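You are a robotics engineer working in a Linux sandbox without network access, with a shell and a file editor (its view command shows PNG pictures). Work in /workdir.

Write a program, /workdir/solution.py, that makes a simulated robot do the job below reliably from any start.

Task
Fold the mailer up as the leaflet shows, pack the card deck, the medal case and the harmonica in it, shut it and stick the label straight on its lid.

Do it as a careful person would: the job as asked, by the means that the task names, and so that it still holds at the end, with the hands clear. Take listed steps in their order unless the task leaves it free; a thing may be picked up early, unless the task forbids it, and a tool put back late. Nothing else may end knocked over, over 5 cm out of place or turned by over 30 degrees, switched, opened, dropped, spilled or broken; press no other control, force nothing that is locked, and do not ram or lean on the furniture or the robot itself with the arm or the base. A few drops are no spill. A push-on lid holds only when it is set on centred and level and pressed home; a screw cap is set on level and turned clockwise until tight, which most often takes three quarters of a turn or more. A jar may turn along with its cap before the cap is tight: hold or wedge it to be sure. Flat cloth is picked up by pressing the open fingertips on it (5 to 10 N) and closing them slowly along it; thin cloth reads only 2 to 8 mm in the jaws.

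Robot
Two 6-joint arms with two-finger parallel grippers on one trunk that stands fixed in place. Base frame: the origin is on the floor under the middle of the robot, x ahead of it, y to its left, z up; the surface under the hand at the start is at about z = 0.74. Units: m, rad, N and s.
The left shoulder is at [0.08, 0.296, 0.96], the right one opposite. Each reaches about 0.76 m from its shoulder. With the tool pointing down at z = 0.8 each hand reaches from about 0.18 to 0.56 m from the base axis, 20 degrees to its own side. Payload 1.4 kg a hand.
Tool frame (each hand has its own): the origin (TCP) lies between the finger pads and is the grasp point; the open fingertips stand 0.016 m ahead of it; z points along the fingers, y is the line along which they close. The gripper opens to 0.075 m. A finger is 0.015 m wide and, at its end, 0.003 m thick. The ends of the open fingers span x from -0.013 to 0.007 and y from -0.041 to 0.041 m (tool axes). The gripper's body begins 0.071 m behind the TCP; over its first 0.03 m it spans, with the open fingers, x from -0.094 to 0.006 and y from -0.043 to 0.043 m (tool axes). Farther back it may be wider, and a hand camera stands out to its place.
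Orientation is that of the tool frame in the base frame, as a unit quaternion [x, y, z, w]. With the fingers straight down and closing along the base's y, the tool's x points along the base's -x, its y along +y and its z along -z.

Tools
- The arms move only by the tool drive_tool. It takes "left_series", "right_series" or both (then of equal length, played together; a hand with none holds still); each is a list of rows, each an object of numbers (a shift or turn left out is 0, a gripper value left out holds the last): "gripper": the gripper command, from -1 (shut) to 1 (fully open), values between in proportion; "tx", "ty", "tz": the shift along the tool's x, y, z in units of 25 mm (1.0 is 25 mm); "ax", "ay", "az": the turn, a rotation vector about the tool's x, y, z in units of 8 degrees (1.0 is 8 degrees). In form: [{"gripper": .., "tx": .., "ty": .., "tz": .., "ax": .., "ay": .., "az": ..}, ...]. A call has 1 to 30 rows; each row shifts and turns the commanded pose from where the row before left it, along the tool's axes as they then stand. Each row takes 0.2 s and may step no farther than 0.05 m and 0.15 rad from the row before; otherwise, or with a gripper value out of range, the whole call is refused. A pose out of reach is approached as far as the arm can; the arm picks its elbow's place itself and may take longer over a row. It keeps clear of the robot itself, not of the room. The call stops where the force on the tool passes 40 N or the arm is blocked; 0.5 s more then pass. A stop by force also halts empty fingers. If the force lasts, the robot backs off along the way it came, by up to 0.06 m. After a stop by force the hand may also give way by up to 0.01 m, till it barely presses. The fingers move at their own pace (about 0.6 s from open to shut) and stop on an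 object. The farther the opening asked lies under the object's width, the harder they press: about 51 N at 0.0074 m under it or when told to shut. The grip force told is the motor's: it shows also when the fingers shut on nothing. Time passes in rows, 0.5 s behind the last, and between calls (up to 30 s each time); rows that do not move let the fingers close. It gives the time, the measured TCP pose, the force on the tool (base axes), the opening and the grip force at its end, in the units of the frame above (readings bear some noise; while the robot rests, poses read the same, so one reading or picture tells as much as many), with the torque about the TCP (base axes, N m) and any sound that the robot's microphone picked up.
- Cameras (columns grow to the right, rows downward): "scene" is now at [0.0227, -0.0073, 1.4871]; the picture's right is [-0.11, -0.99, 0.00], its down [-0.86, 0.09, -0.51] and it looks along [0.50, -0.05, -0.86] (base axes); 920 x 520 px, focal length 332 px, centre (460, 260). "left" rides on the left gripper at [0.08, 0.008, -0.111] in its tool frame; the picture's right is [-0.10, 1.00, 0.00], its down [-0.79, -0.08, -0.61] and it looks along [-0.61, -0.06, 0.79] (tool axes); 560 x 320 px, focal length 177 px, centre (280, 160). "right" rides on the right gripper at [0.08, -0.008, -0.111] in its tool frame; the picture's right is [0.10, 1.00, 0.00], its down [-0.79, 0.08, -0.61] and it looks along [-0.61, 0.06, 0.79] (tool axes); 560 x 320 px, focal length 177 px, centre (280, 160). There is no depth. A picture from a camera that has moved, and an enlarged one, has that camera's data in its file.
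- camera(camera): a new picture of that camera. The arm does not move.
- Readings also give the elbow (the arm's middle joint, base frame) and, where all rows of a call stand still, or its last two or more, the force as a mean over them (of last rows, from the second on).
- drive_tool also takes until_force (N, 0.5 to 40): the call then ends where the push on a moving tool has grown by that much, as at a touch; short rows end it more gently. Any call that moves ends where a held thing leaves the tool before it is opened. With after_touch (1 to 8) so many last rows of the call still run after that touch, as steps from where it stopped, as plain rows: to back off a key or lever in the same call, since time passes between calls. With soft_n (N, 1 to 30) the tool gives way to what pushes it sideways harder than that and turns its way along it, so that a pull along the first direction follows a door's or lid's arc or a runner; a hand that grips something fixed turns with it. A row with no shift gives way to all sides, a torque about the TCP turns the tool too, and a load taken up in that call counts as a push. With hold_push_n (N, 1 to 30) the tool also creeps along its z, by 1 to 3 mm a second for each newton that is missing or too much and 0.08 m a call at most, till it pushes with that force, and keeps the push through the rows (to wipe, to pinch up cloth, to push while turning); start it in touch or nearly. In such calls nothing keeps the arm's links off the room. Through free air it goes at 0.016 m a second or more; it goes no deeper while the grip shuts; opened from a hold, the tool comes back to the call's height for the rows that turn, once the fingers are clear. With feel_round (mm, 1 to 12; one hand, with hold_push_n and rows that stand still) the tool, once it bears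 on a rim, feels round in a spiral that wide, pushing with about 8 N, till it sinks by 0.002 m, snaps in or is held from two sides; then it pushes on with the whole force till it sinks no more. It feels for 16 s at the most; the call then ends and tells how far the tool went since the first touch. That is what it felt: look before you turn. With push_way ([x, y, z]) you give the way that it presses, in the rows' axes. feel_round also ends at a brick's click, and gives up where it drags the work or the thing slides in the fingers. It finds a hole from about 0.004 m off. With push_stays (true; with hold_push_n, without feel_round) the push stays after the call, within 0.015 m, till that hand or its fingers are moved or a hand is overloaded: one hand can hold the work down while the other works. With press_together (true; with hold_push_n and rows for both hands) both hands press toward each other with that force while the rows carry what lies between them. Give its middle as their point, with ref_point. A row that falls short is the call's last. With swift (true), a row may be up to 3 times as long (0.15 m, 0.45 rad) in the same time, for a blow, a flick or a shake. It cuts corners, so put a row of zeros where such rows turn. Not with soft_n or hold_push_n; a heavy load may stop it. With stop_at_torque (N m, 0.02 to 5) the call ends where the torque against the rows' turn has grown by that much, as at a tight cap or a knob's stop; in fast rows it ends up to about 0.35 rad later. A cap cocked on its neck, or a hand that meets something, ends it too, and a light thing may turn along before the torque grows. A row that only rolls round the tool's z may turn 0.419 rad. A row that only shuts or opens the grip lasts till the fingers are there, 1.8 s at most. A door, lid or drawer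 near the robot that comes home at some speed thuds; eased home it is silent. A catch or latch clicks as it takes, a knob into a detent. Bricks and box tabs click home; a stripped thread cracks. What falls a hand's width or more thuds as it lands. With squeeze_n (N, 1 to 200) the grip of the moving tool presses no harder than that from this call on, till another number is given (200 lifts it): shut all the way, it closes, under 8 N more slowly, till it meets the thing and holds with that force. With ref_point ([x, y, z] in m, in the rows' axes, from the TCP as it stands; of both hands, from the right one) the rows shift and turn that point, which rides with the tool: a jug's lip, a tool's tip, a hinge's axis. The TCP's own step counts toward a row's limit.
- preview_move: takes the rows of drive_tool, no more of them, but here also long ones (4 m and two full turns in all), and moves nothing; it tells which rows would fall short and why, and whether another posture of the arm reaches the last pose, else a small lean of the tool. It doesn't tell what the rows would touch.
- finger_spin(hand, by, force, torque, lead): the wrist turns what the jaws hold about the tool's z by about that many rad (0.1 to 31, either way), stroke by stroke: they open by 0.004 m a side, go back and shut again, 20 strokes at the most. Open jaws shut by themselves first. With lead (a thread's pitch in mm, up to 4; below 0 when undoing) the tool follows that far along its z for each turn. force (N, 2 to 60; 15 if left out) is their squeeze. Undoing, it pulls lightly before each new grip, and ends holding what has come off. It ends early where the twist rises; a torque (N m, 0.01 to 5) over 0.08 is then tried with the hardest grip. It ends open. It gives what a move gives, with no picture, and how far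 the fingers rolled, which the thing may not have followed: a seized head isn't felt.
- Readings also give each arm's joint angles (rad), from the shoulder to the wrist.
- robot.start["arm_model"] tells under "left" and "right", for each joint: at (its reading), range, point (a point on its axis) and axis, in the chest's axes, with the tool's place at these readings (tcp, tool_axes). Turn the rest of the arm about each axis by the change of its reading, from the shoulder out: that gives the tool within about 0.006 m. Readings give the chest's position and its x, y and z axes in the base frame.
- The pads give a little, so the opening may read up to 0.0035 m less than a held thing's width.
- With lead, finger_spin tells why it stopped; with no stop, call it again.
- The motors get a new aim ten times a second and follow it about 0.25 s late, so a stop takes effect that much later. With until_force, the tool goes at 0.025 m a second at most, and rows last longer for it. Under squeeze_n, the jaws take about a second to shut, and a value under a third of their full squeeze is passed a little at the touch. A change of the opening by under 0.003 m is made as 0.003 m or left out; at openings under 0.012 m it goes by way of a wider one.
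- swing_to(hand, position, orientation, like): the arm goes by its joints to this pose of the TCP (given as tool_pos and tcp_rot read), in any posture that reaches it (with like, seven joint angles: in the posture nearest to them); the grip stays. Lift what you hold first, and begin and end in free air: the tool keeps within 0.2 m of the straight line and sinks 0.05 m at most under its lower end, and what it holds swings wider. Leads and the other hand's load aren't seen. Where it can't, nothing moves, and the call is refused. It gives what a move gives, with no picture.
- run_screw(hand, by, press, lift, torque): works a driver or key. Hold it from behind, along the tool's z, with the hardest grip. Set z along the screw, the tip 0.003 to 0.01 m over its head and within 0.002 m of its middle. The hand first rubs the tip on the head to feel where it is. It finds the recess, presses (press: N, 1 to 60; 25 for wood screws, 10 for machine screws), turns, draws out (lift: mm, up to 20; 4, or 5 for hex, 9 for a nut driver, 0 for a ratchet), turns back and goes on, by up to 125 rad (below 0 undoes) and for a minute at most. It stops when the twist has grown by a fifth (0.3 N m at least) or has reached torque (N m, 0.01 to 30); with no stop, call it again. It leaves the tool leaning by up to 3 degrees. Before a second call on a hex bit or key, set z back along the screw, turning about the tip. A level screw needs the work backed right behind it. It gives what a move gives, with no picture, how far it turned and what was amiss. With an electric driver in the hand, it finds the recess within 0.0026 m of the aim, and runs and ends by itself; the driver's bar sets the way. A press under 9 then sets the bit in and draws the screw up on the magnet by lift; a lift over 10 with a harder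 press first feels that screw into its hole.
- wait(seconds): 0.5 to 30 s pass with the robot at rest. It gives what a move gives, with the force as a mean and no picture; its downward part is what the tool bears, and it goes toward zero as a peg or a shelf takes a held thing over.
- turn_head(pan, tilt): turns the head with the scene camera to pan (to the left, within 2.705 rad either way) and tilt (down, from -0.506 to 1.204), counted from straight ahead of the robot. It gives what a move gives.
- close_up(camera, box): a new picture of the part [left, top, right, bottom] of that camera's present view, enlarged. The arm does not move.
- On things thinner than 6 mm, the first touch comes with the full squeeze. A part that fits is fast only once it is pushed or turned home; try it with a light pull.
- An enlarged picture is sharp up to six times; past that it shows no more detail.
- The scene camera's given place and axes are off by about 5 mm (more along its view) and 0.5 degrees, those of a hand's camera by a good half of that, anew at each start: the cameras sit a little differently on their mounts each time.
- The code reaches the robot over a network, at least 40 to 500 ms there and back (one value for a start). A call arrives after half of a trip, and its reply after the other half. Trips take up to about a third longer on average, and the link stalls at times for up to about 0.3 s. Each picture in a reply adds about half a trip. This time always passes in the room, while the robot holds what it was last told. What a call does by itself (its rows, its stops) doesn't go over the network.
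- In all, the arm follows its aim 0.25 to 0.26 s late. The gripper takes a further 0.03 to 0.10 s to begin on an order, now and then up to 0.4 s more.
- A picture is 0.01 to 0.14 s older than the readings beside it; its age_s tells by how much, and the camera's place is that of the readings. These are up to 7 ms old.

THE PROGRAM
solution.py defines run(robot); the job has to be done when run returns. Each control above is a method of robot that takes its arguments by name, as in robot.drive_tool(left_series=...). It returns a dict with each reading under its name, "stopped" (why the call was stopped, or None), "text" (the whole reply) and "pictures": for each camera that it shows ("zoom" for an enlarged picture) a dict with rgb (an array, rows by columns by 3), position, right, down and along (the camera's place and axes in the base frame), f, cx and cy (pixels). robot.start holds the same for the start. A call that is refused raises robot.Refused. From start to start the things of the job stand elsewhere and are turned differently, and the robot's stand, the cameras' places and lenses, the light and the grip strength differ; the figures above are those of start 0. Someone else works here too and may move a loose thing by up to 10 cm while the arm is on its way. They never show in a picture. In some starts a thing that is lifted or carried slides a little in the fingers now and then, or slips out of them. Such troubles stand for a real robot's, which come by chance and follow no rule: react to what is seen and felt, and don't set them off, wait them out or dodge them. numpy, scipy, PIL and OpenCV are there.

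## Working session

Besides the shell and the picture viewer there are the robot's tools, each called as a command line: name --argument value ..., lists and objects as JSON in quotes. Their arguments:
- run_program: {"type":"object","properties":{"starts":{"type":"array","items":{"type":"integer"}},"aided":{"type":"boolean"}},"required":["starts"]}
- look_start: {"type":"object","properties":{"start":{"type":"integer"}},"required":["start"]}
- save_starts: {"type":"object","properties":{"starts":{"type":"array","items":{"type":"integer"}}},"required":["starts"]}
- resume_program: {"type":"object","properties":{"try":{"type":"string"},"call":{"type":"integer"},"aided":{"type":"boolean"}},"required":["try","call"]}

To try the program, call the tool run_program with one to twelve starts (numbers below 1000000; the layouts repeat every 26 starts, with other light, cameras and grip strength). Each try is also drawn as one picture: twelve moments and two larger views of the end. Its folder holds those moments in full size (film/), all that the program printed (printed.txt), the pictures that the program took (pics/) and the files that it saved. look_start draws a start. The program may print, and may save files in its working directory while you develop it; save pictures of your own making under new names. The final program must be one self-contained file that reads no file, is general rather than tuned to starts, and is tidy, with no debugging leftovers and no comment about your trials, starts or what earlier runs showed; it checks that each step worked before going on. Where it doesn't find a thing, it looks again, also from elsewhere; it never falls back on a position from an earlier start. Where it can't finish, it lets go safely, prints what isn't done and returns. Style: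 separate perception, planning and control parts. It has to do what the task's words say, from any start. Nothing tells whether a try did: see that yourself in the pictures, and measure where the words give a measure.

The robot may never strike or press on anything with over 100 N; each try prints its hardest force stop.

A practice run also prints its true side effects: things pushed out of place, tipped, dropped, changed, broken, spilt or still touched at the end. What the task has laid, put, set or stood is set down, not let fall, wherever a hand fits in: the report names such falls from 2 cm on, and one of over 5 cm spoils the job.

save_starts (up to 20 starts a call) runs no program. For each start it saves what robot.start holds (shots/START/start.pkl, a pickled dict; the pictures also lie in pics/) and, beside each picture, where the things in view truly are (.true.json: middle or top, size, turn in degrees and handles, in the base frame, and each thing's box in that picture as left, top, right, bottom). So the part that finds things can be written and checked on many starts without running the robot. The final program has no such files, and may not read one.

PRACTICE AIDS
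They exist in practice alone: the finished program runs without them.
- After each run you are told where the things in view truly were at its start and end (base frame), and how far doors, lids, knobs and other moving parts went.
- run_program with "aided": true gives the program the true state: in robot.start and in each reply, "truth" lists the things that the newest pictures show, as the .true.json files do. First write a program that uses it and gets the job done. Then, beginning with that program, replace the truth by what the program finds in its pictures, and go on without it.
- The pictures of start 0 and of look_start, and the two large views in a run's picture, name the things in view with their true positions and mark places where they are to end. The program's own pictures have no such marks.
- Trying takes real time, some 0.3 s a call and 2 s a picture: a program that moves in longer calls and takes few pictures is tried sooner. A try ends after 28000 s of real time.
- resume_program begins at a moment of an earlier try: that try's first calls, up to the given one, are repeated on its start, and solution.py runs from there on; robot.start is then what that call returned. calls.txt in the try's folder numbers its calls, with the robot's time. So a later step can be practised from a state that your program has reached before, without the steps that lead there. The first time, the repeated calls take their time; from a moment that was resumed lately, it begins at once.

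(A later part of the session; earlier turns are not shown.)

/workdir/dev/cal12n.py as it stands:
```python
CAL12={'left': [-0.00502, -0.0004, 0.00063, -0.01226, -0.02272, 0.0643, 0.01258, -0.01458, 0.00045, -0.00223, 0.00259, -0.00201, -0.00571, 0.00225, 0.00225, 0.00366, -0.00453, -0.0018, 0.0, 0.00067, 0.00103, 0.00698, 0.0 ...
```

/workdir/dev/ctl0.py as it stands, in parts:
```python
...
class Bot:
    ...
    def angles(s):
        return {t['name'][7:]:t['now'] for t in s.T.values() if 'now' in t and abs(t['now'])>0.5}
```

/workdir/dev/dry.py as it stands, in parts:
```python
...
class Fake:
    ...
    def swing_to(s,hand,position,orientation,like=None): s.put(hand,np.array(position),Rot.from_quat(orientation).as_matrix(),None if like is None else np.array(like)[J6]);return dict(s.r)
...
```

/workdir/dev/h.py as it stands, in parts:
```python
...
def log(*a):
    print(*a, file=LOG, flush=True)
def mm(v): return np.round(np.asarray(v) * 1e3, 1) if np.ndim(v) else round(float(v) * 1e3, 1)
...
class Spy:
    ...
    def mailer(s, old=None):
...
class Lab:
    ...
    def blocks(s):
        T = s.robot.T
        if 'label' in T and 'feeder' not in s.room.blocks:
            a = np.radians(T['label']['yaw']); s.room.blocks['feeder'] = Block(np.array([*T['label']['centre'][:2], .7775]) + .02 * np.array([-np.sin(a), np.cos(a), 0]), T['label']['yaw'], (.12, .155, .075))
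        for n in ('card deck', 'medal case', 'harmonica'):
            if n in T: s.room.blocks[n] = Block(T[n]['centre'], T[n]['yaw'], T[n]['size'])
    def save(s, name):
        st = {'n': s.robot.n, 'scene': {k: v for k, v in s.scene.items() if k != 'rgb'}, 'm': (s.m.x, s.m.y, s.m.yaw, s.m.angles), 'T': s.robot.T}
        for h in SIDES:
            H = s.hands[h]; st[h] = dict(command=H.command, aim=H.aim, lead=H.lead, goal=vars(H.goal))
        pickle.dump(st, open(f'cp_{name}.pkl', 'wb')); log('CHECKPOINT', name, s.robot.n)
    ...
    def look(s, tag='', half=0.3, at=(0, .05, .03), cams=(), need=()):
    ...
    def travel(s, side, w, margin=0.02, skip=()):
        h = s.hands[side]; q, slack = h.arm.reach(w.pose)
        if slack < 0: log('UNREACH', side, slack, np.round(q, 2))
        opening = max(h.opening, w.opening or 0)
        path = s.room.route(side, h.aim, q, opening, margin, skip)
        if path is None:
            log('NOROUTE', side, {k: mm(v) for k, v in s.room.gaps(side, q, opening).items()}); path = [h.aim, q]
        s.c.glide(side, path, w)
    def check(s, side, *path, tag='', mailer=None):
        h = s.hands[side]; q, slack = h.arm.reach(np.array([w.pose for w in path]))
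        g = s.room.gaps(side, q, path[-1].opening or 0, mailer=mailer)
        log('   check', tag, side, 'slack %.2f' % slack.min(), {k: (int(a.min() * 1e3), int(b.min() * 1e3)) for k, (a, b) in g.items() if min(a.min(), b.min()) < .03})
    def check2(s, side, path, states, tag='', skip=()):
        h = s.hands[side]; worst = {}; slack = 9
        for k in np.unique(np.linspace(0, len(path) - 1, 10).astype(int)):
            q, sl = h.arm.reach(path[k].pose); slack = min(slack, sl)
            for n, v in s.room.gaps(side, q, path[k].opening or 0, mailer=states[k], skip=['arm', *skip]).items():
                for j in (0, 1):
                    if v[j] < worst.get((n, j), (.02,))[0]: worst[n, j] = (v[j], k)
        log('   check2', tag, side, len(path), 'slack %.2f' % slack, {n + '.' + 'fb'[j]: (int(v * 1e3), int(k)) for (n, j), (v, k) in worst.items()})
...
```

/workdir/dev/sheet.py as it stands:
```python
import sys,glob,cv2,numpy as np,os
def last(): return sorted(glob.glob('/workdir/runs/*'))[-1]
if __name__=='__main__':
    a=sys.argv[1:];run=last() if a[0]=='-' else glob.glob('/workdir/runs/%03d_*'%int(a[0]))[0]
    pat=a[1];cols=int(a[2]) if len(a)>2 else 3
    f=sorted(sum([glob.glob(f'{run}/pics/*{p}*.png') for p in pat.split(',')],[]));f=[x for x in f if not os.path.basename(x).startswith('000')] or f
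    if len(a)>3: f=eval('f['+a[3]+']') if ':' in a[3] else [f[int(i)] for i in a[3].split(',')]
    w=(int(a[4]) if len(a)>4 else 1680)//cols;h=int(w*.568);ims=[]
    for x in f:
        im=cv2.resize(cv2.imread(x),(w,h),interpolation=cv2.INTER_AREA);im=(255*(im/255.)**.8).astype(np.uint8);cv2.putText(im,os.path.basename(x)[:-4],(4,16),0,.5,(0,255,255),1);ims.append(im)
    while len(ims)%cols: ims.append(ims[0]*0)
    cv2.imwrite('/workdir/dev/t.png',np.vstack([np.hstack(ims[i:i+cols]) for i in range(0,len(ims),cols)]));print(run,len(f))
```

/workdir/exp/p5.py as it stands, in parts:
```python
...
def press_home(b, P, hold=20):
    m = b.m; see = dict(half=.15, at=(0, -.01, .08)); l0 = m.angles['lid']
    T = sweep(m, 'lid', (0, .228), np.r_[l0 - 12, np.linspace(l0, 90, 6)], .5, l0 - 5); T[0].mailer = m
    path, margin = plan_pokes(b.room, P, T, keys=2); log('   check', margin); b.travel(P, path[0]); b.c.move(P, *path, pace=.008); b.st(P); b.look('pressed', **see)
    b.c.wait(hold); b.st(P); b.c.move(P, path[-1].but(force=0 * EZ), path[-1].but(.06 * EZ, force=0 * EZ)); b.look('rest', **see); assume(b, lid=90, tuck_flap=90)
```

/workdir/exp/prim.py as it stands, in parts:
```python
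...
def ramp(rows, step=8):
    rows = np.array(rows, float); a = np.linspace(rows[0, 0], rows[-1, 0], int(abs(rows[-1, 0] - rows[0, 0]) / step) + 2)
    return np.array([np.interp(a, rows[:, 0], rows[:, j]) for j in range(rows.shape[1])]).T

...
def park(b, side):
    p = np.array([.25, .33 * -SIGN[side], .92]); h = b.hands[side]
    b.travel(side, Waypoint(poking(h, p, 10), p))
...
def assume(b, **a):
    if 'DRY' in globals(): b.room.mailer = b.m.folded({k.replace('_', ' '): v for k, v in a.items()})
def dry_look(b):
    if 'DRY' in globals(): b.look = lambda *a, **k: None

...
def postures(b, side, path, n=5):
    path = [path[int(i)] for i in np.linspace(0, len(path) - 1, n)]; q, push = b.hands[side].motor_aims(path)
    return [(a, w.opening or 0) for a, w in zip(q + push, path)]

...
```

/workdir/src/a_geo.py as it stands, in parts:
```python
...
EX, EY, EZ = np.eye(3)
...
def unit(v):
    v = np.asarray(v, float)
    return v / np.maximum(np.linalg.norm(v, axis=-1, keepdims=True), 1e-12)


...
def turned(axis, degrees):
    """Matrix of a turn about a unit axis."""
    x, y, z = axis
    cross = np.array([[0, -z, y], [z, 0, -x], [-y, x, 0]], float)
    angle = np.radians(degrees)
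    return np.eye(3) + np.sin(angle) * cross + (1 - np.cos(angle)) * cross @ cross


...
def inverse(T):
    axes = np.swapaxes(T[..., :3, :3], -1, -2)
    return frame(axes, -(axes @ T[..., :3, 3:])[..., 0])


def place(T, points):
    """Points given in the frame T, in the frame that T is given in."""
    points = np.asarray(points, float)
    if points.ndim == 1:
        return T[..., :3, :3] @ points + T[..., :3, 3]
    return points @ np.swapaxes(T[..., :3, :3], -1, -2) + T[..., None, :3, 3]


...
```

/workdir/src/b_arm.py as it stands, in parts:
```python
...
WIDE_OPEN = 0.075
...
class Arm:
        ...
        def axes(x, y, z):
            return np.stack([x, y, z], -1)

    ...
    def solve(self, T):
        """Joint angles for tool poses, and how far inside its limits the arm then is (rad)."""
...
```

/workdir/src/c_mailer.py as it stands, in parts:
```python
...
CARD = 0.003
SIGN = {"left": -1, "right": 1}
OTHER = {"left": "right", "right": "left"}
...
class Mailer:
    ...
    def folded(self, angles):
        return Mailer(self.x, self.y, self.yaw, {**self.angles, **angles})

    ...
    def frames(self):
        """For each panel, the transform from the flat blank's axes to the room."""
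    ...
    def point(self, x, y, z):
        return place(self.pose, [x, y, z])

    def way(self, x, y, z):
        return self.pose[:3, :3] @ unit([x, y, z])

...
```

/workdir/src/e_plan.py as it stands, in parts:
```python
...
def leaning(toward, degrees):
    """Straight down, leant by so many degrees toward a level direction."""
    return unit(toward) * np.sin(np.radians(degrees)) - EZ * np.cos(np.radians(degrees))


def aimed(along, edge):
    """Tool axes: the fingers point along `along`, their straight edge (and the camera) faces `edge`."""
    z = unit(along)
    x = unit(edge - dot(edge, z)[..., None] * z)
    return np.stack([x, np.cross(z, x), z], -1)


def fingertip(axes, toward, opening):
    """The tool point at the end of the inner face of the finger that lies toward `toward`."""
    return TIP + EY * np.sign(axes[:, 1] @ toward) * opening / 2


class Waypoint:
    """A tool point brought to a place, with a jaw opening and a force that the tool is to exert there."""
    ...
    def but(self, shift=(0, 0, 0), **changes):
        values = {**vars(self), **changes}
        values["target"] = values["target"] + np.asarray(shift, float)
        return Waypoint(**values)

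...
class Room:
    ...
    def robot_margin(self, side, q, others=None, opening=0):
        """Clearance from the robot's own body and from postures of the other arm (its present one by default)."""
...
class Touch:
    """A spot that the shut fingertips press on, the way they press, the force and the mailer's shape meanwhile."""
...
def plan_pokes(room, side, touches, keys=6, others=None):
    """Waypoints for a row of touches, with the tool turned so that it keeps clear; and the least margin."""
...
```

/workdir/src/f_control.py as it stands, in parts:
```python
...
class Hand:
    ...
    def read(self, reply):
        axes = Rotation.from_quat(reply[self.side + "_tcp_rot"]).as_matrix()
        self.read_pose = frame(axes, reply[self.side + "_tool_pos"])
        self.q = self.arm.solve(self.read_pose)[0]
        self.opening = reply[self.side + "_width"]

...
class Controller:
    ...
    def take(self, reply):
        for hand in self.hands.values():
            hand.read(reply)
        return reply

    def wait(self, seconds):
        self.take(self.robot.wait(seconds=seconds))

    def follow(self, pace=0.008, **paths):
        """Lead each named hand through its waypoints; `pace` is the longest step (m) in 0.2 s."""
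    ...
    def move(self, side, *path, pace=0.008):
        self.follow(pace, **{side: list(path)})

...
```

resume_program --try "054_start12" --call 348 --aided true

```text
start 12: the program ran to its end; ended at 964 s after 26 calls; force stops 0; side effects: none; picture: runs/055_start12/film.png
truly, at the start (base frame, m): mailer middle [0.41, 0.033, 0.741], turned -87.0 degrees; card deck middle [0.47, 0.441, 0.748], turned -139.0 degrees; mailer inside top [0.414, 0.033, 0.743], turned -87.0 degrees; medal case middle [0.597, 0.334, 0.748], turned -174.0 degrees; harmonica middle [0.296, -0.266, 0.748], turned -151.0 degrees; label middle [0.524, -0.319, 0.815], turned -88.0 degrees; mailer left front ear middle [0.31, 0.15, 0.741], turned to -0.0 degrees (shut 90.0, open 0.0); mailer left wall top middle [0.402, 0.208, 0.741], turned to 0.0 degrees (shut 90.0, open 0.0); mailer left inner wall middle [0.4, 0.247, 0.741], turned to 0.0 degrees (shut 90.0, open 0.0); mailer left outer wall middle [0.403, 0.168, 0.741], turned to -0.0 degrees (shut 90.0, open 0.0); mailer right front ear middle [0.321, -0.093, 0.741], turned to -0.0 degrees (shut 90.0, open 0.0); mailer front wall middle [0.315, 0.029, 0.741], turned to -0.0 degrees (shut 90.0, open 0.0); mailer left back ear middle [0.498, 0.159, 0.741], turned to 0.0 degrees (shut 90.0, open 0.0); mailer right outer wall middle [0.416, -0.102, 0.741], turned to -0.0 degrees (shut 90.0, open 0.0); mailer right wall top middle [0.418, -0.142, 0.741], turned to 0.0 degrees (shut 90.0, open 0.0); mailer back wall middle [0.505, 0.037, 0.741], turned to -0.0 degrees (shut 90.0, open 0.0)
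truly, at the end (base frame, m): mailer middle [0.407, 0.003, 0.741], turned -91.0 degrees; card deck middle [0.402, 0.003, 0.751], turned 178.0 degrees; medal case middle [0.398, 0.003, 0.768], turned 179.0 degrees; harmonica middle [0.398, 0.009, 0.785], turned -107.0 degrees; label middle [0.524, -0.319, 0.815], turned -88.0 degrees; mailer tuck flap middle [0.343, 0.004, 0.863], turned to 66.5 degrees (shut 90.0, open 0.0); mailer lid middle [0.418, 0.003, 0.848], turned to 53.9 degrees (shut 90.0, open 0.0); mailer right lid wing middle [0.401, -0.084, 0.825], turned to 88.6 degrees (shut 90.0, open 0.0); mailer front wall middle [0.348, 0.004, 0.778], turned to 90.9 degrees (shut 90.0, open 0.0); mailer left lid wing middle [0.403, 0.091, 0.825], turned to 88.6 degrees (shut 90.0, open 0.0); mailer right wall top middle [0.406, -0.092, 0.814], turned to 93.2 degrees (shut 90.0, open 0.0); mailer left wall top middle [0.408, 0.099, 0.814], turned to 90.6 degrees (shut 90.0, open 0.0); mailer left front ear middle [0.376, 0.099, 0.776], turned to 89.5 degrees (shut 90.0, open 0.0); mailer right inner wall middle [0.406, -0.088, 0.778], turned to 86.2 degrees (shut 90.0, open 0.0); mailer left inner wall middle [0.408, 0.095, 0.778], turned to 88.8 degrees (shut 90.0, open 0.0); mailer back wall middle [0.465, 0.003, 0.778], turned to 91.0 degrees (shut 90.0, open 0.0)
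truly, parts that move: mailer left front ear turns from 90 (shut) to 0 (open) degrees: -0 at the start, -0 to 89.5 on the way, 89.5 at the end; mailer left wall top turns from 90 (shut) to 0 (open) degrees: 0 at the start, 0 to 90.7 on the way, 90.6 at the end; mailer left inner wall turns from 90 (shut) to 0 (open) degrees: 0 at the start, 0 to 88.8 on the way, 88.8 at the end; mailer left outer wall turns from 90 (shut) to 0 (open) degrees: -0 at the start, -0 to 89.6 on the way, 89.6 at the end; mailer right front ear turns from 90 (shut) to 0 (open) degrees: -0 at the start, -0 to 89.5 on the way, 89.5 at the end; mailer front wall turns from 90 (shut) to 0 (open) degrees: -0 at the start, -0 to 91 on the way, 90.9 at the end; mailer left back ear turns from 90 (shut) to 0 (open) degrees: 0 at the start, 0 to 0 on the way, 0 at the end; mailer right outer wall turns from 90 (shut) to 0 (open) degrees: -0 at the start, -0 to 89.6 on the way, 89.6 at the end
```

```bash
cd /workdir; dev/lg; python3 dev/sheet.py - zoom 4 1: 1400
```

```text
/workdir/runs/055_start12
352 l at=[-81.6 44.9 162.8] miss=[-1.2 0.3 -3.9] F=[ 1.2 -0.3 -0.6] Fr=[ 1.9 1. -0.4] w=44.6
352 r at=[ 81.7 43.3 164.9] miss=[ 1.1 1.9 -5.9] F=[-1.8 0.2 -1.1] Fr=[-1.8 -5.3 -1.4] w=45.1
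 LOOK 353 0.386 0.001 -90.0 BW=90.4 LID=-11.7 TF=68.7 LLW=99.4 LOW=89.6 LWT=90.6 LIW=88.8 RLW=98.3 ROW=89.6 RWT=93.2 RIW=86.2
354 l at=[-81.7 -4.8 134. ] miss=[-1.2 0.2 -1. ] F=[-0.2 -0.8 -1. ] Fr=[ 1.8 -5. 1.5] w=44.6
354 r at=[ 82.7 -5.3 134.7] miss=[ 0.2 0.7 -1.6] F=[-1.9 0.8 -0.6] Fr=[-1.3 -1.9 -1.4] w=45.1
 LOOK 355 0.386 0.001 -90.0 BW=91.2 LID=21.1 TF=82.2 LLW=98.4
356 l at=[-80.5 -31.1 81.6] miss=[-2.3 2.9 0.6] F=[-0.2 -0.7 -1.1] Fr=[ 2.9 -0.2 -2.4] w=44.6
356 r at=[ 82.9 -32.6 80.5] miss=[-0.1 4.3 1.6] F=[-1.3 0.2 0. ] Fr=[-1.2 -0.6 -1.7] w=45.1
 LOOK 357 0.386 0.001 -90.0 LID=56.9 TF=83.3 RLW=95.9
 LOOK 360 rest 0.389 0.001 -89.0 LID=30.9 TF=66.6 LLW=87.2 RLW=87
CHECKPOINT carried 361
UNREACH right -0.2710476847810619 [-0.49 1.05 0.43 1.81 2.26 1. ]
363 nom 34 74 r at=[ -4.4 -39.1 155.6] miss=[ 4.4 -7.2 -0.9] F=[ 6.6 -1.5 2.5] Fr=[ 1.7 -3.9 -1.6] w=68.2
 LOOK 364 0.389 0.001 -89.0 FW=90 BW=90.5 LID=35.6 TF=72.5 RLW=87.9
365 nom 44 88 r at=[ -2.9 -52.8 122.1] miss=[ 2.9 -0.5 5.9] F=[ 5.5 -0.5 3. ] Fr=[-0.1 -0.7 -1.3] w=59.3
 LOOK 366 0.391 0.001 -89.0 LID=50.4 TF=83.5 LLW=88.5 RFE=89.5
367 nom 46 108 r at=[ -2.1 -52.5 109.3] miss=[2. 6.5 6.6] F=[ 3.3 -0.3 1.1] Fr=[ 0.5 -1.5 -2.5] w=49.4
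 LOOK 368 0.392 0.001 -89.0 LID=55.9 TF=92.4
369 nom 52 117 r at=[ -1.3 -54. 93.6] miss=[1.2 9.1 9.9] F=[ 1. 0.4 -2.6] Fr=[-0.3 -0.3 -2.2] w=44.2
 LOOK 370 0.393 0.001 -89.0 LID=64 TF=96.5 RLW=88.7
371 nom 64 117 r at=[ -1.7 -60.1 68.8] miss=[ 1.7 10. 13.3] F=[ -3.3 5.3 -13.1] Fr=[ 0.5 -0. -4.2] w=44.4
 LOOK 372 0.395 0.001 -89.0 FW=91 BW=91.2 LID=77 TF=86.9 LFE=89.5
 LOOK 374 rest 0.407 0.003 -91.0 LID=53.9 TF=66.5
CHECKPOINT tucked 374
/workdir/runs/055_start12 10
```

```bash
cd /workdir; cat >> exp/p5.py <<'E'
def resync(b, side):
    h = b.hands[side]; before = h.arm.solve(h.command)[0] - h.q; t = b.robot.last['time']
    b.c.take(b.robot.swing_to(hand=side, position=[float(v) for v in h.command[:3, 3]], orientation=[float(v) for v in Rotation.from_matrix(h.command[:3, :3]).as_quat()]))
    log('resync', side, mm(before), mm(h.arm.solve(h.command)[0] - h.q), b.robot.last['time'] - t)
def tuck_touches(m, x=.01, t=.036):
    l0, t0 = m.angles['lid'], m.angles['tuck flap']; T = []; l1 = max(l0, 40)
    for k, lid, tuck in ramp([(-10, l0, t0 - 25), (0, l0, t0), (15, l0, t0 + 15), (50, l1 + 2, 118), (80, 66, 118)], 5):
        st = m.folded({'lid': lid, 'tuck flap': tuck}); F = st.frames()['tuck flap']; n = .14 / t * np.clip((tuck - t0) / (118 - t0), 0, 1)
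        along = (.16 * np.clip((lid - l0) / 10, 0, 1) - n * (t + .115 * np.cos(np.radians(tuck)))) / .11
        T.append(Touch(place(F, [x, .2469 + t, -CARD / 2]), F[:3, 2], F[:3, 2] * n + F[:3, 1] * along, st.folded({'tuck flap': max(tuck, t0)})))
    return T
def tuck_in(b, P):
    m = b.m; see = dict(half=.15, at=(0, -.01, .08)); H = OTHER[P]; s = SIGN[H]; T = tuck_touches(m, -s * .01); inward = m.way(-s, 0, 0)
    hold = Waypoint(aimed(leaning(inward, 40), inward), m.point(s * .094, -.048, .0755), (-.009, 0, .011), 0, -9 * EZ); b.check(H, hold)
    path, margin = plan_pokes(b.room, P, T, keys=4, others=postures(b, H, [hold], 1)); log('   check tuck', margin, [np.round(inverse(m.pose)[:3, :3] @ w.axes[:, 2], 1).tolist() for w in path[::6]])
    free = hold.but(force=0 * EZ); b.travel(H, free.but(.02 * EZ - .01 * inward)); resync(b, H); b.c.move(H, free, hold); b.st(H, 'hold')
    b.travel(P, path[0]); b.st(P); resync(b, P); b.st(P)
    for part in np.array_split(np.arange(len(path)), 5):
        a = T[part[-1]].mailer.angles; b.c.move(P, *[path[i] for i in part], pace=.006); b.st(P, 'nom %d %d' % (a['lid'], a['tuck flap'])); b.look(**see, need={'tuck flap': a['tuck flap']})
    w = path[-1].but(force=0 * EZ); b.c.follow(.008, **{P: [w, w.but(-.02 * w.axes[:, 2]), w.but(-.05 * w.axes[:, 2])], H: [hold, free, free.but(.02 * EZ - .03 * inward)]}); b.look('rest', **see); assume(b, lid=64, tuck_flap=105)
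E
cat > exp/lid2.py <<'E'
def run(robot):
    b = Lab(robot, CAL12); dry_look(b); c = b.c
    for n in ('card deck', 'medal case', 'harmonica'): b.room.blocks.pop(n)
    b.blocks = lambda: None
    tuck_in(b, 'right'); b.save('tucked')
    if b.m.angles['tuck flap'] < 92: return
    press_home(b, 'right'); park(b, 'right'); park(b, 'left'); c.wait(20); b.look('end', half=.15); b.save('shut')
E
dev/mk prim+p2+p3+p4+p5+lid2 12 55:carried
```

```text
   check  left slack 0.15 {'mailer': (0, 48)}
   check tuck 0.017293102368502178 [[-0.2, 0.5, -0.8], [-0.2, 0.5, -0.8], [-0.0, 0.5, -0.9], [0.0, 0.5, -0.8]]
   check 0.027060586502397375
 rows 184
resume runs/055_start12 call 361
```

resume_program --try "055_start12" --call 361 --aided true

```text
start 12: the program ran to its end; ended at 974 s after 18 calls; force stops 0; side effects: none; picture: runs/056_start12/film.png
truly, at the start (base frame, m): mailer middle [0.41, 0.033, 0.741], turned -87.0 degrees; card deck middle [0.47, 0.441, 0.748], turned -139.0 degrees; mailer inside top [0.414, 0.033, 0.743], turned -87.0 degrees; medal case middle [0.597, 0.334, 0.748], turned -174.0 degrees; harmonica middle [0.296, -0.266, 0.748], turned -151.0 degrees; label middle [0.524, -0.319, 0.815], turned -88.0 degrees; mailer left front ear middle [0.31, 0.15, 0.741], turned to -0.0 degrees (shut 90.0, open 0.0); mailer left wall top middle [0.402, 0.208, 0.741], turned to 0.0 degrees (shut 90.0, open 0.0); mailer left inner wall middle [0.4, 0.247, 0.741], turned to 0.0 degrees (shut 90.0, open 0.0); mailer left outer wall middle [0.403, 0.168, 0.741], turned to -0.0 degrees (shut 90.0, open 0.0); mailer right front ear middle [0.321, -0.093, 0.741], turned to -0.0 degrees (shut 90.0, open 0.0); mailer front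 wall middle [0.315, 0.029, 0.741], turned to -0.0 degrees (shut 90.0, open 0.0); mailer left back ear middle [0.498, 0.159, 0.741], turned to 0.0 degrees (shut 90.0, open 0.0); mailer right outer wall middle [0.416, -0.102, 0.741], turned to -0.0 degrees (shut 90.0, open 0.0); mailer right wall top middle [0.418, -0.142, 0.741], turned to 0.0 degrees (shut 90.0, open 0.0); mailer back wall middle [0.505, 0.037, 0.741], turned to -0.0 degrees (shut 90.0, open 0.0)
truly, at the end (base frame, m): mailer middle [0.389, 0.001, 0.741], turned -89.0 degrees; card deck middle [0.387, 0.0, 0.751], turned 180.0 degrees; medal case middle [0.385, 0.001, 0.768], turned 180.0 degrees; harmonica middle [0.384, 0.007, 0.785], turned -105.0 degrees; label middle [0.524, -0.319, 0.815], turned -88.0 degrees; mailer tuck flap middle [0.352, 0.001, 0.902], turned to 67.9 degrees (shut 90.0, open 0.0); mailer left lid wing middle [0.393, 0.089, 0.846], turned to 87.6 degrees (shut 90.0, open 0.0); mailer left wall top middle [0.388, 0.096, 0.814], turned to 90.7 degrees (shut 90.0, open 0.0); mailer left outer wall middle [0.388, 0.1, 0.778], turned to 89.6 degrees (shut 90.0, open 0.0); mailer left inner wall middle [0.388, 0.093, 0.778], turned to 88.8 degrees (shut 90.0, open 0.0); mailer front wall middle [0.33, 0.0, 0.778], turned to 90.0 degrees (shut 90.0, open 0.0); mailer lid middle [0.417, 0.002, 0.862], turned to 35.1 degrees (shut 90.0, open 0.0); mailer right lid wing middle [0.395, -0.087, 0.846], turned to 87.6 degrees (shut 90.0, open 0.0); mailer right wall top middle [0.391, -0.094, 0.814], turned to 93.2 degrees (shut 90.0, open 0.0); mailer right front ear middle [0.358, -0.094, 0.777], turned to 89.5 degrees (shut 90.0, open 0.0); mailer right inner wall middle [0.391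, -0.09, 0.778], turned to 86.2 degrees (shut 90.0, open 0.0)
truly, parts that move: mailer left front ear turns from 90 (shut) to 0 (open) degrees: -0 at the start, -0 to 89.5 on the way, 89.5 at the end; mailer left wall top turns from 90 (shut) to 0 (open) degrees: 0 at the start, 0 to 90.7 on the way, 90.7 at the end; mailer left inner wall turns from 90 (shut) to 0 (open) degrees: 0 at the start, 0 to 88.8 on the way, 88.8 at the end; mailer left outer wall turns from 90 (shut) to 0 (open) degrees: -0 at the start, -0 to 89.6 on the way, 89.6 at the end; mailer right front ear turns from 90 (shut) to 0 (open) degrees: -0 at the start, -0 to 89.5 on the way, 89.5 at the end; mailer front wall turns from 90 (shut) to 0 (open) degrees: -0 at the start, -0 to 90 on the way, 90 at the end; mailer left back ear turns from 90 (shut) to 0 (open) degrees: 0 at the start, 0 to 0 on the way, 0 at the end; mailer right outer wall turns from 90 (shut) to 0 (open) degrees: -0 at the start, -0 to 89.6 on the way, 89.6 at the end
```

```bash
cd /workdir; dev/lg; python3 dev/sheet.py - zoom 4 1: 1400
```

```text
/workdir/runs/056_start12
resync left [ -9.6 10.6 -11.4 15.2 -9.7 -9.7] [-1.3 2.1 -7.2 11.3 -3.3 -3.6] 1.0
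364 hold l at=[-95.8 -49.6 71.8] miss=[1.8 1.6 3.7] F=[ 0.8 0.1 -9.2] Fr=[-0.1 0.1 -8.6] w=0.0
366 r at=[ 7.3 -37.4 186.4] miss=[ 2.7 1.3 -3.7] F=[-0.7 3.2 -4.1] Fr=[-0.1 -0.3 -2.2] w=0.0
resync right [ 6.6 3.5 19.2 -18.3 4. 11.7] [ 0.6 3.3 4.8 -3.9 1.4 3.6] 0.900000000000091
367 r at=[ 9.6 -36.3 182.9] miss=[ 0.4 0.2 -0.2] F=[-0.2 0.8 -1.1] Fr=[ 0.3 1. -2. ] w=0.0
368 nom 30 70 r at=[ 11. -36.7 164.7] miss=[-1. -0.9 -0.2] F=[-0.1 0.1 -0.2] Fr=[ 0.3 0.3 -2.6] w=0.0
 LOOK 369 0.389 0.001 -89.0 FW=90 BW=90.5 LID=30.9 TF=68.1 LFE=89.5 LLW=87.2 LOW=89.6 LWT=90.6 LIW=88.8 RLW=86.9 ROW=89.9 RWT=93.2
370 nom 33 90 r at=[ 14.1 -34.5 151.1] miss=[-4.1 -2.5 -2.1] F=[-0.7 0.6 -1.6] Fr=[-2.8 1.5 -2.2] w=0.0
 LOOK 371 0.389 0.001 -89.0 LID=34.7 TF=85.3 RFE=89.5 RLW=87.7
372 nom 39 109 r at=[ 13.2 -35.3 130.6] miss=[-3.2 -0.1 -0.3] F=[-0.6 2.4 -3.2] Fr=[-1.1 3.1 -3.5] w=0.0
 LOOK 373 0.389 0.001 -89.0 LID=43.9 TF=105.3 LLW=88.3
374 nom 50 118 r at=[ 12.6 -38.1 106.9] miss=[-2.6 -1.8 2.4] F=[-0.5 2.7 -2. ] Fr=[ 0.2 2.2 -1.3] w=0.0
 LOOK 375 0.389 0.001 -89.0 BW=89.4 LID=42.3 TF=115
376 nom 66 118 r at=[ 10. -39.1 84.7] miss=[ 0. -6.8 -2.3] F=[ 0. 1.1 -0.2] Fr=[ 0.1 -0. -1.8] w=0.0
 LOOK 377 0.389 0.001 -89.0 LID=36.6 TF=97
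 LOOK 379 rest 0.389 0.001 -89.0 LID=35.1 TF=67.9 LLW=87.6
CHECKPOINT tucked 379
/workdir/runs/056_start12 5
```

```bash
cd /workdir; cat >> exp/p5.py <<'E'
def straddle_path(m, P, tilt=32):
    l0, t0 = m.angles['lid'], m.angles['tuck flap']; s = SIGN[P]; path, states = [], []; l1 = max(l0 + 8, 42)
    def axes(y): return aimed(np.cross(m.way(1, 0, 0), y), m.way(s, 0, 0)) @ turned(EY, -tilt)
    for k, lid, tuck, clear, f in ramp([(-5, l0, t0 - 12, .003, 0), (5, l0, t0 + 5, .006, .5), (30, l0 + 7, 98, .004, 2), (50, l1, 121, 0, 2.5), (70, 63, 121, 0, 2.5)], 5):
        st = m.folded({'lid': lid, 'tuck flap': tuck}); F = st.frames()
        front = place(F['tuck flap'], [0, .2469 + .037, -CARD / 2]); rear = place(F['lid'], [0, .2469 - .036, -CARD / 2 - clear])
        y = unit(front - rear); A = axes(y); opening = min(WIDE_OPEN, np.linalg.norm(front - rear))
        path.append(Waypoint(A, front, fingertip(A, y, opening) + EX * .005, opening, -f * EZ)); states.append(st.folded({'tuck flap': max(tuck, t0)}))
    for lid, opening, f in ((64, .055, 2.5), (68, .07, 3), (75, .07, 4), (82, .07, 5), (90, .07, 7)):
        st = m.folded({'lid': lid, 'tuck flap': np.interp(lid, [64, 90], [106, 90])}); y = m.way(0, -1, 0); A = axes(y)
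        path.append(Waypoint(A, place(st.frames()['lid'], [0, .2469 - .036, -CARD / 2]), fingertip(A, -y, opening) + EX * .005, opening, -f * EZ)); states.append(st)
    return path, states
def tuck_in(b, P):
    m = b.m; see = dict(half=.15, at=(0, -.01, .08)); path, st = straddle_path(m, P); b.check2(P, path, st); b.check(P, *path)
    b.travel(P, path[0].but(.03 * EZ)); resync(b, P); n = len(path)
    for part in np.split(np.arange(n), [n - 14, n - 9, n - 5, n - 3]):
        b.c.move(P, *[path[i] for i in part], pace=.006); b.st(P, 'nom %d %d' % (st[part[-1]].angles['lid'], st[part[-1]].angles['tuck flap'])); b.look(**see, need={'tuck flap': st[part[-1]].angles['tuck flap']})
    b.save('pressing'); w = path[-1].but(force=0 * EZ); b.c.move(P, w, w.but(.05 * EZ), pace=.008); b.look('rest', **see); assume(b, lid=85, tuck_flap=95)
E
cat > exp/lid2.py <<'E'
def run(robot):
    b = Lab(robot, CAL12); dry_look(b); c = b.c
    for n in ('card deck', 'medal case', 'harmonica'): b.room.blocks.pop(n)
    b.blocks = lambda: None
    tuck_in(b, 'right'); b.save('tucked')
    if b.m.angles['tuck flap'] < 85: return
    press_home(b, 'right'); park(b, 'right'); park(b, 'left'); c.wait(20); b.look('end', half=.15); b.save('shut')
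E
dev/mk prim+p2+p3+p4+p5+lid2 12 55:carried
```

```text
   check2  right 22 slack -0.13 {'mailer.f': (0, 21)}
   check  right slack -0.13 {'mailer': (-12, -18)}
UNREACH right -0.37677621893433333 [-0.52  1.16  0.25  1.91  2.33  0.96]
   check 0.029043242568096792
 rows 135
resume runs/055_start12 call 361
```

```bash
cd /workdir; python3 - <<'E'
s=open('exp/p5.py').read()
i=s.rindex("y = unit(front - rear); A = axes(y); opening")
s=s[:i]+s[i:].replace("y = unit(front - rear); A","y = unit(front - rear); y = m.way(0, -1, 0) if y[2] > 0 else y; A",1).replace("path[0].but(.03 * EZ)","path[0].but(.015 * EZ)")
open('exp/p5.py','w').write(s)
E
dev/mk prim+p2+p3+p4+p5+lid2 12 55:carried
```

```text
   check2  right 22 slack 0.60 {'mailer.f': (0, 21)}
   check  right slack 0.60 {'mailer': (-12, -18)}
   check 0.029043242568096792
 rows 126
resume runs/055_start12 call 361
```

resume_program --try "055_start12" --call 361 --aided true

```text
start 12: the program ran to its end; ended at 968 s after 14 calls; force stops 0; side effects: none; picture: runs/057_start12/film.png
truly, at the start (base frame, m): mailer middle [0.41, 0.033, 0.741], turned -87.0 degrees; card deck middle [0.47, 0.441, 0.748], turned -139.0 degrees; mailer inside top [0.414, 0.033, 0.743], turned -87.0 degrees; medal case middle [0.597, 0.334, 0.748], turned -174.0 degrees; harmonica middle [0.296, -0.266, 0.748], turned -151.0 degrees; label middle [0.524, -0.319, 0.815], turned -88.0 degrees; mailer left front ear middle [0.31, 0.15, 0.741], turned to -0.0 degrees (shut 90.0, open 0.0); mailer left wall top middle [0.402, 0.208, 0.741], turned to 0.0 degrees (shut 90.0, open 0.0); mailer left inner wall middle [0.4, 0.247, 0.741], turned to 0.0 degrees (shut 90.0, open 0.0); mailer left outer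 wall middle [0.403, 0.168, 0.741], turned to -0.0 degrees (shut 90.0, open 0.0); mailer right front ear middle [0.321, -0.093, 0.741], turned to -0.0 degrees (shut 90.0, open 0.0); mailer front wall middle [0.315, 0.029, 0.741], turned to -0.0 degrees (shut 90.0, open 0.0); mailer left back ear middle [0.498, 0.159, 0.741], turned to 0.0 degrees (shut 90.0, open 0.0); mailer right outer wall middle [0.416, -0.102, 0.741], turned to -0.0 degrees (shut 90.0, open 0.0); mailer right wall top middle [0.418, -0.142, 0.741], turned to 0.0 degrees (shut 90.0, open 0.0); mailer back wall middle [0.505, 0.037, 0.741], turned to -0.0 degrees (shut 90.0, open 0.0)
truly, at the end (base frame, m): mailer middle [0.398, 0.002, 0.741], turned -89.0 degrees; card deck middle [0.394, 0.001, 0.751], turned 179.0 degrees; mailer inside top [0.402, 0.002, 0.743], turned -89.0 degrees; medal case middle [0.391, 0.001, 0.768], turned 180.0 degrees; harmonica middle [0.391, 0.007, 0.785], turned -106.0 degrees; mailer tuck flap middle [0.324, 0.001, 0.85], turned to 54.1 degrees (shut 90.0, open 0.0); mailer lid middle [0.404, 0.002, 0.84], turned to 62.4 degrees (shut 90.0, open 0.0); mailer front wall middle [0.34, 0.001, 0.778], turned to 91.0 degrees (shut 90.0, open 0.0); mailer right lid wing middle [0.393, -0.086, 0.816], turned to 88.7 degrees (shut 90.0, open 0.0); mailer right wall top middle [0.399, -0.094, 0.814], turned to 93.2 degrees (shut 90.0, open 0.0); mailer left lid wing middle [0.391, 0.089, 0.816], turned to 88.7 degrees (shut 90.0, open 0.0); mailer left wall top middle [0.397, 0.097, 0.814], turned to 90.6 degrees (shut 90.0, open 0.0); mailer right front ear middle [0.367, -0.094, 0.776], turned to 89.5 degrees (shut 90.0, open 0.0); mailer right inner wall middle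 [0.399, -0.09, 0.778], turned to 86.2 degrees (shut 90.0, open 0.0); mailer left front ear middle [0.365, 0.096, 0.776], turned to 89.5 degrees (shut 90.0, open 0.0); mailer right outer wall middle [0.399, -0.097, 0.778], turned to 89.6 degrees (shut 90.0, open 0.0)
truly, parts that move: mailer left front ear turns from 90 (shut) to 0 (open) degrees: -0 at the start, -0 to 89.5 on the way, 89.5 at the end; mailer left wall top turns from 90 (shut) to 0 (open) degrees: 0 at the start, 0 to 90.6 on the way, 90.6 at the end; mailer left inner wall turns from 90 (shut) to 0 (open) degrees: 0 at the start, 0 to 0 on the way, 0 at the end; mailer left outer wall turns from 90 (shut) to 0 (open) degrees: -0 at the start, -0 to -0 on the way, -0 at the end; mailer right front ear turns from 90 (shut) to 0 (open) degrees: -0 at the start, -0 to 89.5 on the way, 89.5 at the end; mailer front wall turns from 90 (shut) to 0 (open) degrees: -0 at the start, -0 to 91.1 on the way, 91 at the end; mailer left back ear turns from 90 (shut) to 0 (open) degrees: 0 at the start, 0 to 0 on the way, 0 at the end; mailer right outer wall turns from 90 (shut) to 0 (open) degrees: -0 at the start, -0 to 89.6 on the way, 89.6 at the end
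```

```bash
cd /workdir; dev/lg; python3 dev/sheet.py - zoom 3 1: 1400
```

```text
/workdir/runs/057_start12
resync right [ 0.9 16.6 4.2 -11.6 -6.4 -4.3] [-1. -1.4 8.2 -8.8 -7. -4.6] 0.8999999999999773
364 nom 37 95 r at=[ 0.9 -43.6 139.7] miss=[-0.9 3.2 -0.6] F=[-0.7 0.4 -3.1] Fr=[-0.4 0.6 -2.5] w=54.2
 LOOK 365 0.391 0.001 -90.0 FW=90 BW=90.4 LID=39.3 TF=85.3 LLW=88.2 LOW=89.9 LWT=90.6 RFE=89.5 RLW=88.2 ROW=90 RWT=93.2 RIW=86.2
366 nom 43 121 r at=[ 2.8 -45.3 115.8] miss=[-2.2 10.6 4.4] F=[-0.4 1.6 -3.2] Fr=[-0.5 0.9 -2.8] w=38.4
 LOOK 367 0.394 0.001 -90.0 LID=53.2 TF=95.4
368 nom 63 121 r at=[ 3.1 -55.6 80.4] miss=[-2.3 7.3 6.5] F=[-0. 1.4 -2.8] Fr=[ 0.7 0.7 -3.8] w=38.4
 LOOK 369 0.398 0.002 -89.0 BW=91.2 LID=70.9 TF=91.5 LFE=89.5 LLW=88.9 RLW=88.9
370 nom 68 103 r at=[ 4.1 -19.4 101.5] miss=[-3.3 -4.5 1.5] F=[-0.4 -0.8 -2.3] Fr=[ 0.8 -5.5 -2.5] w=70.6
 LOOK 371 0.398 0.001 -89.0 LID=67.9 TF=66.1 LOW=89.1
372 nom 90 90 r at=[ 3.5 -25.1 75.4] miss=[-3.7 -4.7 -1.8] F=[-1.2 -0.4 -8.4] Fr=[-1.2 0. -9.3] w=70.3
 LOOK 373 0.398 0.001 -89.0 FW=91.1 LID=86.3 TF=54.5
CHECKPOINT pressing 373
 LOOK 375 rest 0.398 0.002 -89.0 LID=62.4 LOW=89.9 ROW=89.1
CHECKPOINT tucked 375
/workdir/runs/057_start12 5
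```

```bash
cd /workdir; cat >> exp/p5.py <<'E'
def straddle_path(m, P, tilt=32, t=.035):
    l0, t0 = m.angles['lid'], m.angles['tuck flap']; s = SIGN[P]; path, states = [], []; l1 = max(l0 + 8, 40); top = 122
    def axes(y): return aimed(np.cross(m.way(1, 0, 0), y), m.way(s, 0, 0)) @ turned(EY, -tilt)
    for k, lid, tuck, clear, drive in ramp([(-5, l0, t0 - 14, .004, 0), (5, l0, t0 + 5, .008, 0), (30, l0 + 6, 98, .012, .4), (50, l1, top, .012, .7), (60, l1 + 8, top, .004, 1), (80, 66, top, .003, 1.2)], 5):
        st = m.folded({'lid': lid, 'tuck flap': tuck}); F = st.frames()
        front = place(F['tuck flap'], [0, .2469 + t, -CARD / 2]); rear = place(F['lid'], [0, .2469 - .036, -CARD / 2 - clear])
        y = unit(front - rear); y = m.way(0, -1, 0) if y[2] > 0 else y; A = axes(y); opening = min(WIDE_OPEN, np.linalg.norm(front - rear))
        force = F['tuck flap'][:3, 2] * .125 / t * np.clip((tuck - t0) / (top - t0), 0, 1) + F['lid'][:3, 2] * 2 * drive
        path.append(Waypoint(A, front, fingertip(A, y, opening) + EX * .005, opening, force)); states.append(st.folded({'tuck flap': max(tuck, t0)}))
    for lid, opening, f in ((64, .055, 2.5), (68, .07, 3), (75, .07, 4), (82, .07, 5), (90, .07, 7)):
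        st = m.folded({'lid': lid, 'tuck flap': np.interp(lid, [64, 90], [106, 90])}); y = m.way(0, -1, 0); A = axes(y)
        path.append(Waypoint(A, place(st.frames()['lid'], [0, .2469 - .034, -CARD / 2]), fingertip(A, -y, opening) + EX * .005, opening, -f * EZ)); states.append(st)
    return path, states
def tuck_in(b, P):
    m = b.m; see = dict(half=.15, at=(0, -.01, .08)); path, st = straddle_path(m, P); b.check2(P, path, st); b.check(P, *path); H = OTHER[P]; s = SIGN[H]; inward = m.way(-s, 0, 0)
    hold = Waypoint(aimed(leaning(inward, 40), inward), m.point(s * .096, -.05, .0755), (-.007, 0, .013), 0, -9 * EZ); free = hold.but(force=0 * EZ)
    log('   check arms', min(b.room.robot_margin(P, q, postures(b, H, [hold], 1)) for q, _ in postures(b, P, path, 8)), [int(w.opening * 1e3) for w in path])
    b.travel(H, free.but(.02 * EZ - .01 * inward)); resync(b, H); b.c.move(H, free, hold); b.st(H, 'hold')
    b.travel(P, path[0].but(.015 * EZ)); resync(b, P); n = len(path)
    for k, part in enumerate(np.split(np.arange(n), [n - 15, n - 11, n - 8, n - 5, n - 3])):
        if k == 4: b.c.move(H, free, free.but(.02 * EZ - .04 * inward))
        b.c.move(P, *[path[i] for i in part], pace=.006); b.st(P, 'nom %d %d' % (st[part[-1]].angles['lid'], st[part[-1]].angles['tuck flap'])); b.look(**see, need={'tuck flap': st[part[-1]].angles['tuck flap']})
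    b.save('pressing'); w = path[-1].but(force=0 * EZ); b.c.move(P, w, w.but(.05 * EZ), pace=.008); b.look('rest', **see); assume(b, lid=85, tuck_flap=95)
E
dev/mk prim+p2+p3+p4+p5+lid2 12 55:carried
```

```text
   check2  right 24 slack 0.60 {'mailer.f': (0, 23)}
   check  right slack 0.60 {'mailer': (-13, -18)}
   check arms 0.022580082576921793 [66, 65, 64, 63, 62, 61, 60, 58, 57, 54, 52, 49, 46, 43, 40, 40, 40, 39, 39, 55, 70, 70, 70, 70]
   check 0.029043242568096792
 rows 178
resume runs/055_start12 call 361
```

resume_program --try "055_start12" --call 361 --aided true

```text
start 12: the program ran to its end; ended at 1038 s after 30 calls; force stops 0; side effects: none; picture: runs/058_start12/film.png
truly, at the start (base frame, m): mailer middle [0.41, 0.033, 0.741], turned -87.0 degrees; card deck middle [0.47, 0.441, 0.748], turned -139.0 degrees; mailer inside top [0.414, 0.033, 0.743], turned -87.0 degrees; medal case middle [0.597, 0.334, 0.748], turned -174.0 degrees; harmonica middle [0.296, -0.266, 0.748], turned -151.0 degrees; label middle [0.524, -0.319, 0.815], turned -88.0 degrees; mailer left front ear middle [0.31, 0.15, 0.741], turned to -0.0 degrees (shut 90.0, open 0.0); mailer left wall top middle [0.402, 0.208, 0.741], turned to 0.0 degrees (shut 90.0, open 0.0); mailer left inner wall middle [0.4, 0.247, 0.741], turned to 0.0 degrees (shut 90.0, open 0.0); mailer left outer wall middle [0.403, 0.168, 0.741], turned to -0.0 degrees (shut 90.0, open 0.0); mailer right front ear middle [0.321, -0.093, 0.741], turned to -0.0 degrees (shut 90.0, open 0.0); mailer front wall middle [0.315, 0.029, 0.741], turned to -0.0 degrees (shut 90.0, open 0.0); mailer left back ear middle [0.498, 0.159, 0.741], turned to 0.0 degrees (shut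 90.0, open 0.0); mailer right outer wall middle [0.416, -0.102, 0.741], turned to -0.0 degrees (shut 90.0, open 0.0); mailer right wall top middle [0.418, -0.142, 0.741], turned to 0.0 degrees (shut 90.0, open 0.0); mailer back wall middle [0.505, 0.037, 0.741], turned to -0.0 degrees (shut 90.0, open 0.0)
truly, at the end (base frame, m): mailer inside top [0.393, 0.001, 0.743], turned -89.0 degrees; medal case middle [0.384, 0.0, 0.768], turned -180.0 degrees; harmonica middle [0.384, 0.006, 0.785], turned -105.0 degrees; label middle [0.524, -0.319, 0.815], turned -88.0 degrees; mailer right wall top middle [0.391, -0.095, 0.814], turned to 93.2 degrees (shut 90.0, open 0.0); mailer left wall top middle [0.387, 0.096, 0.814], turned to 90.6 degrees (shut 90.0, open 0.0); mailer right front ear middle [0.358, -0.095, 0.777], turned to 89.5 degrees (shut 90.0, open 0.0); mailer left front ear middle [0.354, 0.095, 0.777], turned to 89.5 degrees (shut 90.0, open 0.0); mailer right outer wall middle [0.391, -0.098, 0.778], turned to 89.6 degrees (shut 90.0, open 0.0); mailer left outer wall middle [0.387, 0.099, 0.778], turned to 89.6 degrees (shut 90.0, open 0.0); mailer right inner wall middle [0.391, -0.091, 0.778], turned to 86.2 degrees (shut 90.0, open 0.0); mailer left inner wall middle [0.387, 0.092, 0.778], turned to 88.8 degrees (shut 90.0, open 0.0); mailer right lid wing middle [0.392, -0.087, 0.785], turned to 89.2 degrees (shut 90.0, open 0.0); mailer left lid wing middle [0.388, 0.088, 0.785], turned to 89.2 degrees (shut 90.0, open 0.0); label feeder middle [0.562, -0.318, 0.777], turned -88.0 degrees; mailer front wall middle [0.33, -0.001, 0.778], turned to 89.3 degrees (shut 90.0, open 0.0)
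truly, parts that move: mailer left front ear turns from 90 (shut) to 0 (open) degrees: -0 at the start, -0 to 89.5 on the way, 89.5 at the end; mailer left wall top turns from 90 (shut) to 0 (open) degrees: 0 at the start, 0 to 90.6 on the way, 90.6 at the end; mailer left inner wall turns from 90 (shut) to 0 (open) degrees: 0 at the start, 0 to 88.8 on the way, 88.8 at the end; mailer left outer wall turns from 90 (shut) to 0 (open) degrees: -0 at the start, -0 to 89.6 on the way, 89.6 at the end; mailer right front ear turns from 90 (shut) to 0 (open) degrees: -0 at the start, -0 to 89.5 on the way, 89.5 at the end; mailer front wall turns from 90 (shut) to 0 (open) degrees: -0 at the start, -0 to 90 on the way, 89.3 at the end; mailer left back ear turns from 90 (shut) to 0 (open) degrees: 0 at the start, 0 to 0 on the way, 0 at the end; mailer right outer wall turns from 90 (shut) to 0 (open) degrees: -0 at the start, -0 to 89.6 on the way, 89.6 at the end
```

```bash
cd /workdir; dev/lg; python3 dev/sheet.py - zoom 3 1: 1400
```

```text
/workdir/runs/058_start12
resync left [ -8.9 7.3 -8.6 9.7 -11.1 -10. ] [ -4.3 6.4 -2.9 2.7 -11.9 -4.5] 0.8999999999999773
364 hold l at=[-98. -51.8 72.7] miss=[2. 1.8 2.8] F=[ 1.2 0.1 -9.5] Fr=[ 1.4 1.6 -9.9] w=0.0
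resync right [ 1.5 14.5 2.2 -7.4 -0.7 2.8] [-0.7 7.2 -2.9 -0.6 -2.9 -0.6] 1.0
367 nom 37 101 r at=[ 1.2 -38.5 137.3] miss=[-1.2 1.8 0.6] F=[-0.5 1.4 -3.1] Fr=[ 1.2 -1.4 -2. ] w=58.3
 LOOK 368 0.389 0.001 -89.0 FW=90 BW=90.5 LID=38.8 TF=94.1 LFE=89.5 LLW=88.1 LOW=89.6 LWT=90.6 LIW=88.8 RLW=88.1 ROW=89.9 RWT=93.2
369 nom 41 122 r at=[ 1.5 -28.6 127.9] miss=[-1.5 -1.3 -2.8] F=[-1.4 3.1 -4.4] Fr=[ 0.2 -0.5 -3.5] w=47.0
 LOOK 370 0.389 0.001 -89.0 BW=89.7 LID=40.7 TF=114.5
371 nom 53 122 r at=[ 0.5 -37.2 107.2] miss=[-0.5 -1.6 -1.4] F=[-0.2 2. -1.9] Fr=[ 1.7 -1.8 -2.1] w=40.3
 LOOK 372 0.39 0.001 -89.0 LID=51.3 TF=115.2
373 nom 66 122 r at=[ -0.4 -37.8 91.7] miss=[ 0.3 -6.8 -8.1] F=[-0.9 3.1 -3.8] Fr=[-1. 1.4 -4.1] w=39.8
 LOOK 374 0.39 0.001 -89.0 LID=57.9 TF=121.5
376 nom 68 103 r at=[ 0. -4. 108.8] miss=[ -0.1 -13.8 -5. ] F=[-0.4 -1.5 -3.2] Fr=[ 0. -3.5 -3. ] w=69.6
 LOOK 377 0.391 0.001 -89.0 FW=89.3 BW=90.7 LID=58.7 TF=106.4
378 nom 90 90 r at=[ 3.8 -21.2 68.9] miss=[-3.9 -3.6 4.6] F=[ 0.1 -1. -5.6] Fr=[ 0.7 -2.3 -4.9] w=69.6
 LOOK 379 0.389 0.001 -89.0 LID=91.3 TF=88.4 LLW=89.2 RFE=89.5 ROW=89.1
CHECKPOINT pressing 379
 LOOK 381 rest 0.389 0.001 -89.0 BW=91.4 RLW=89.2
CHECKPOINT tucked 381
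383 r at=[ 0.6 -38. 70.5] miss=[-0.6 -0.7 1.6] F=[ 0. -0.1 0.3] Fr=[-0.6 1.3 -0.2] w=0.0
 LOOK 384 pressed 0.389 0.001 -89.0
385 r at=[ 0.6 -38.1 70.4] miss=[-0.6 -0.6 1.7] F=[ 0. -0.1 0.4] Fr=[-0.5 -0.7 0.5] w=0.0
 LOOK 387 rest 0.389 0.001 -89.0
 LOOK 391 end 0.389 0.001 -89.0 BW=92.4 LID=90.3 RIW=86.2
CHECKPOINT shut 391
/workdir/runs/058_start12 9
```

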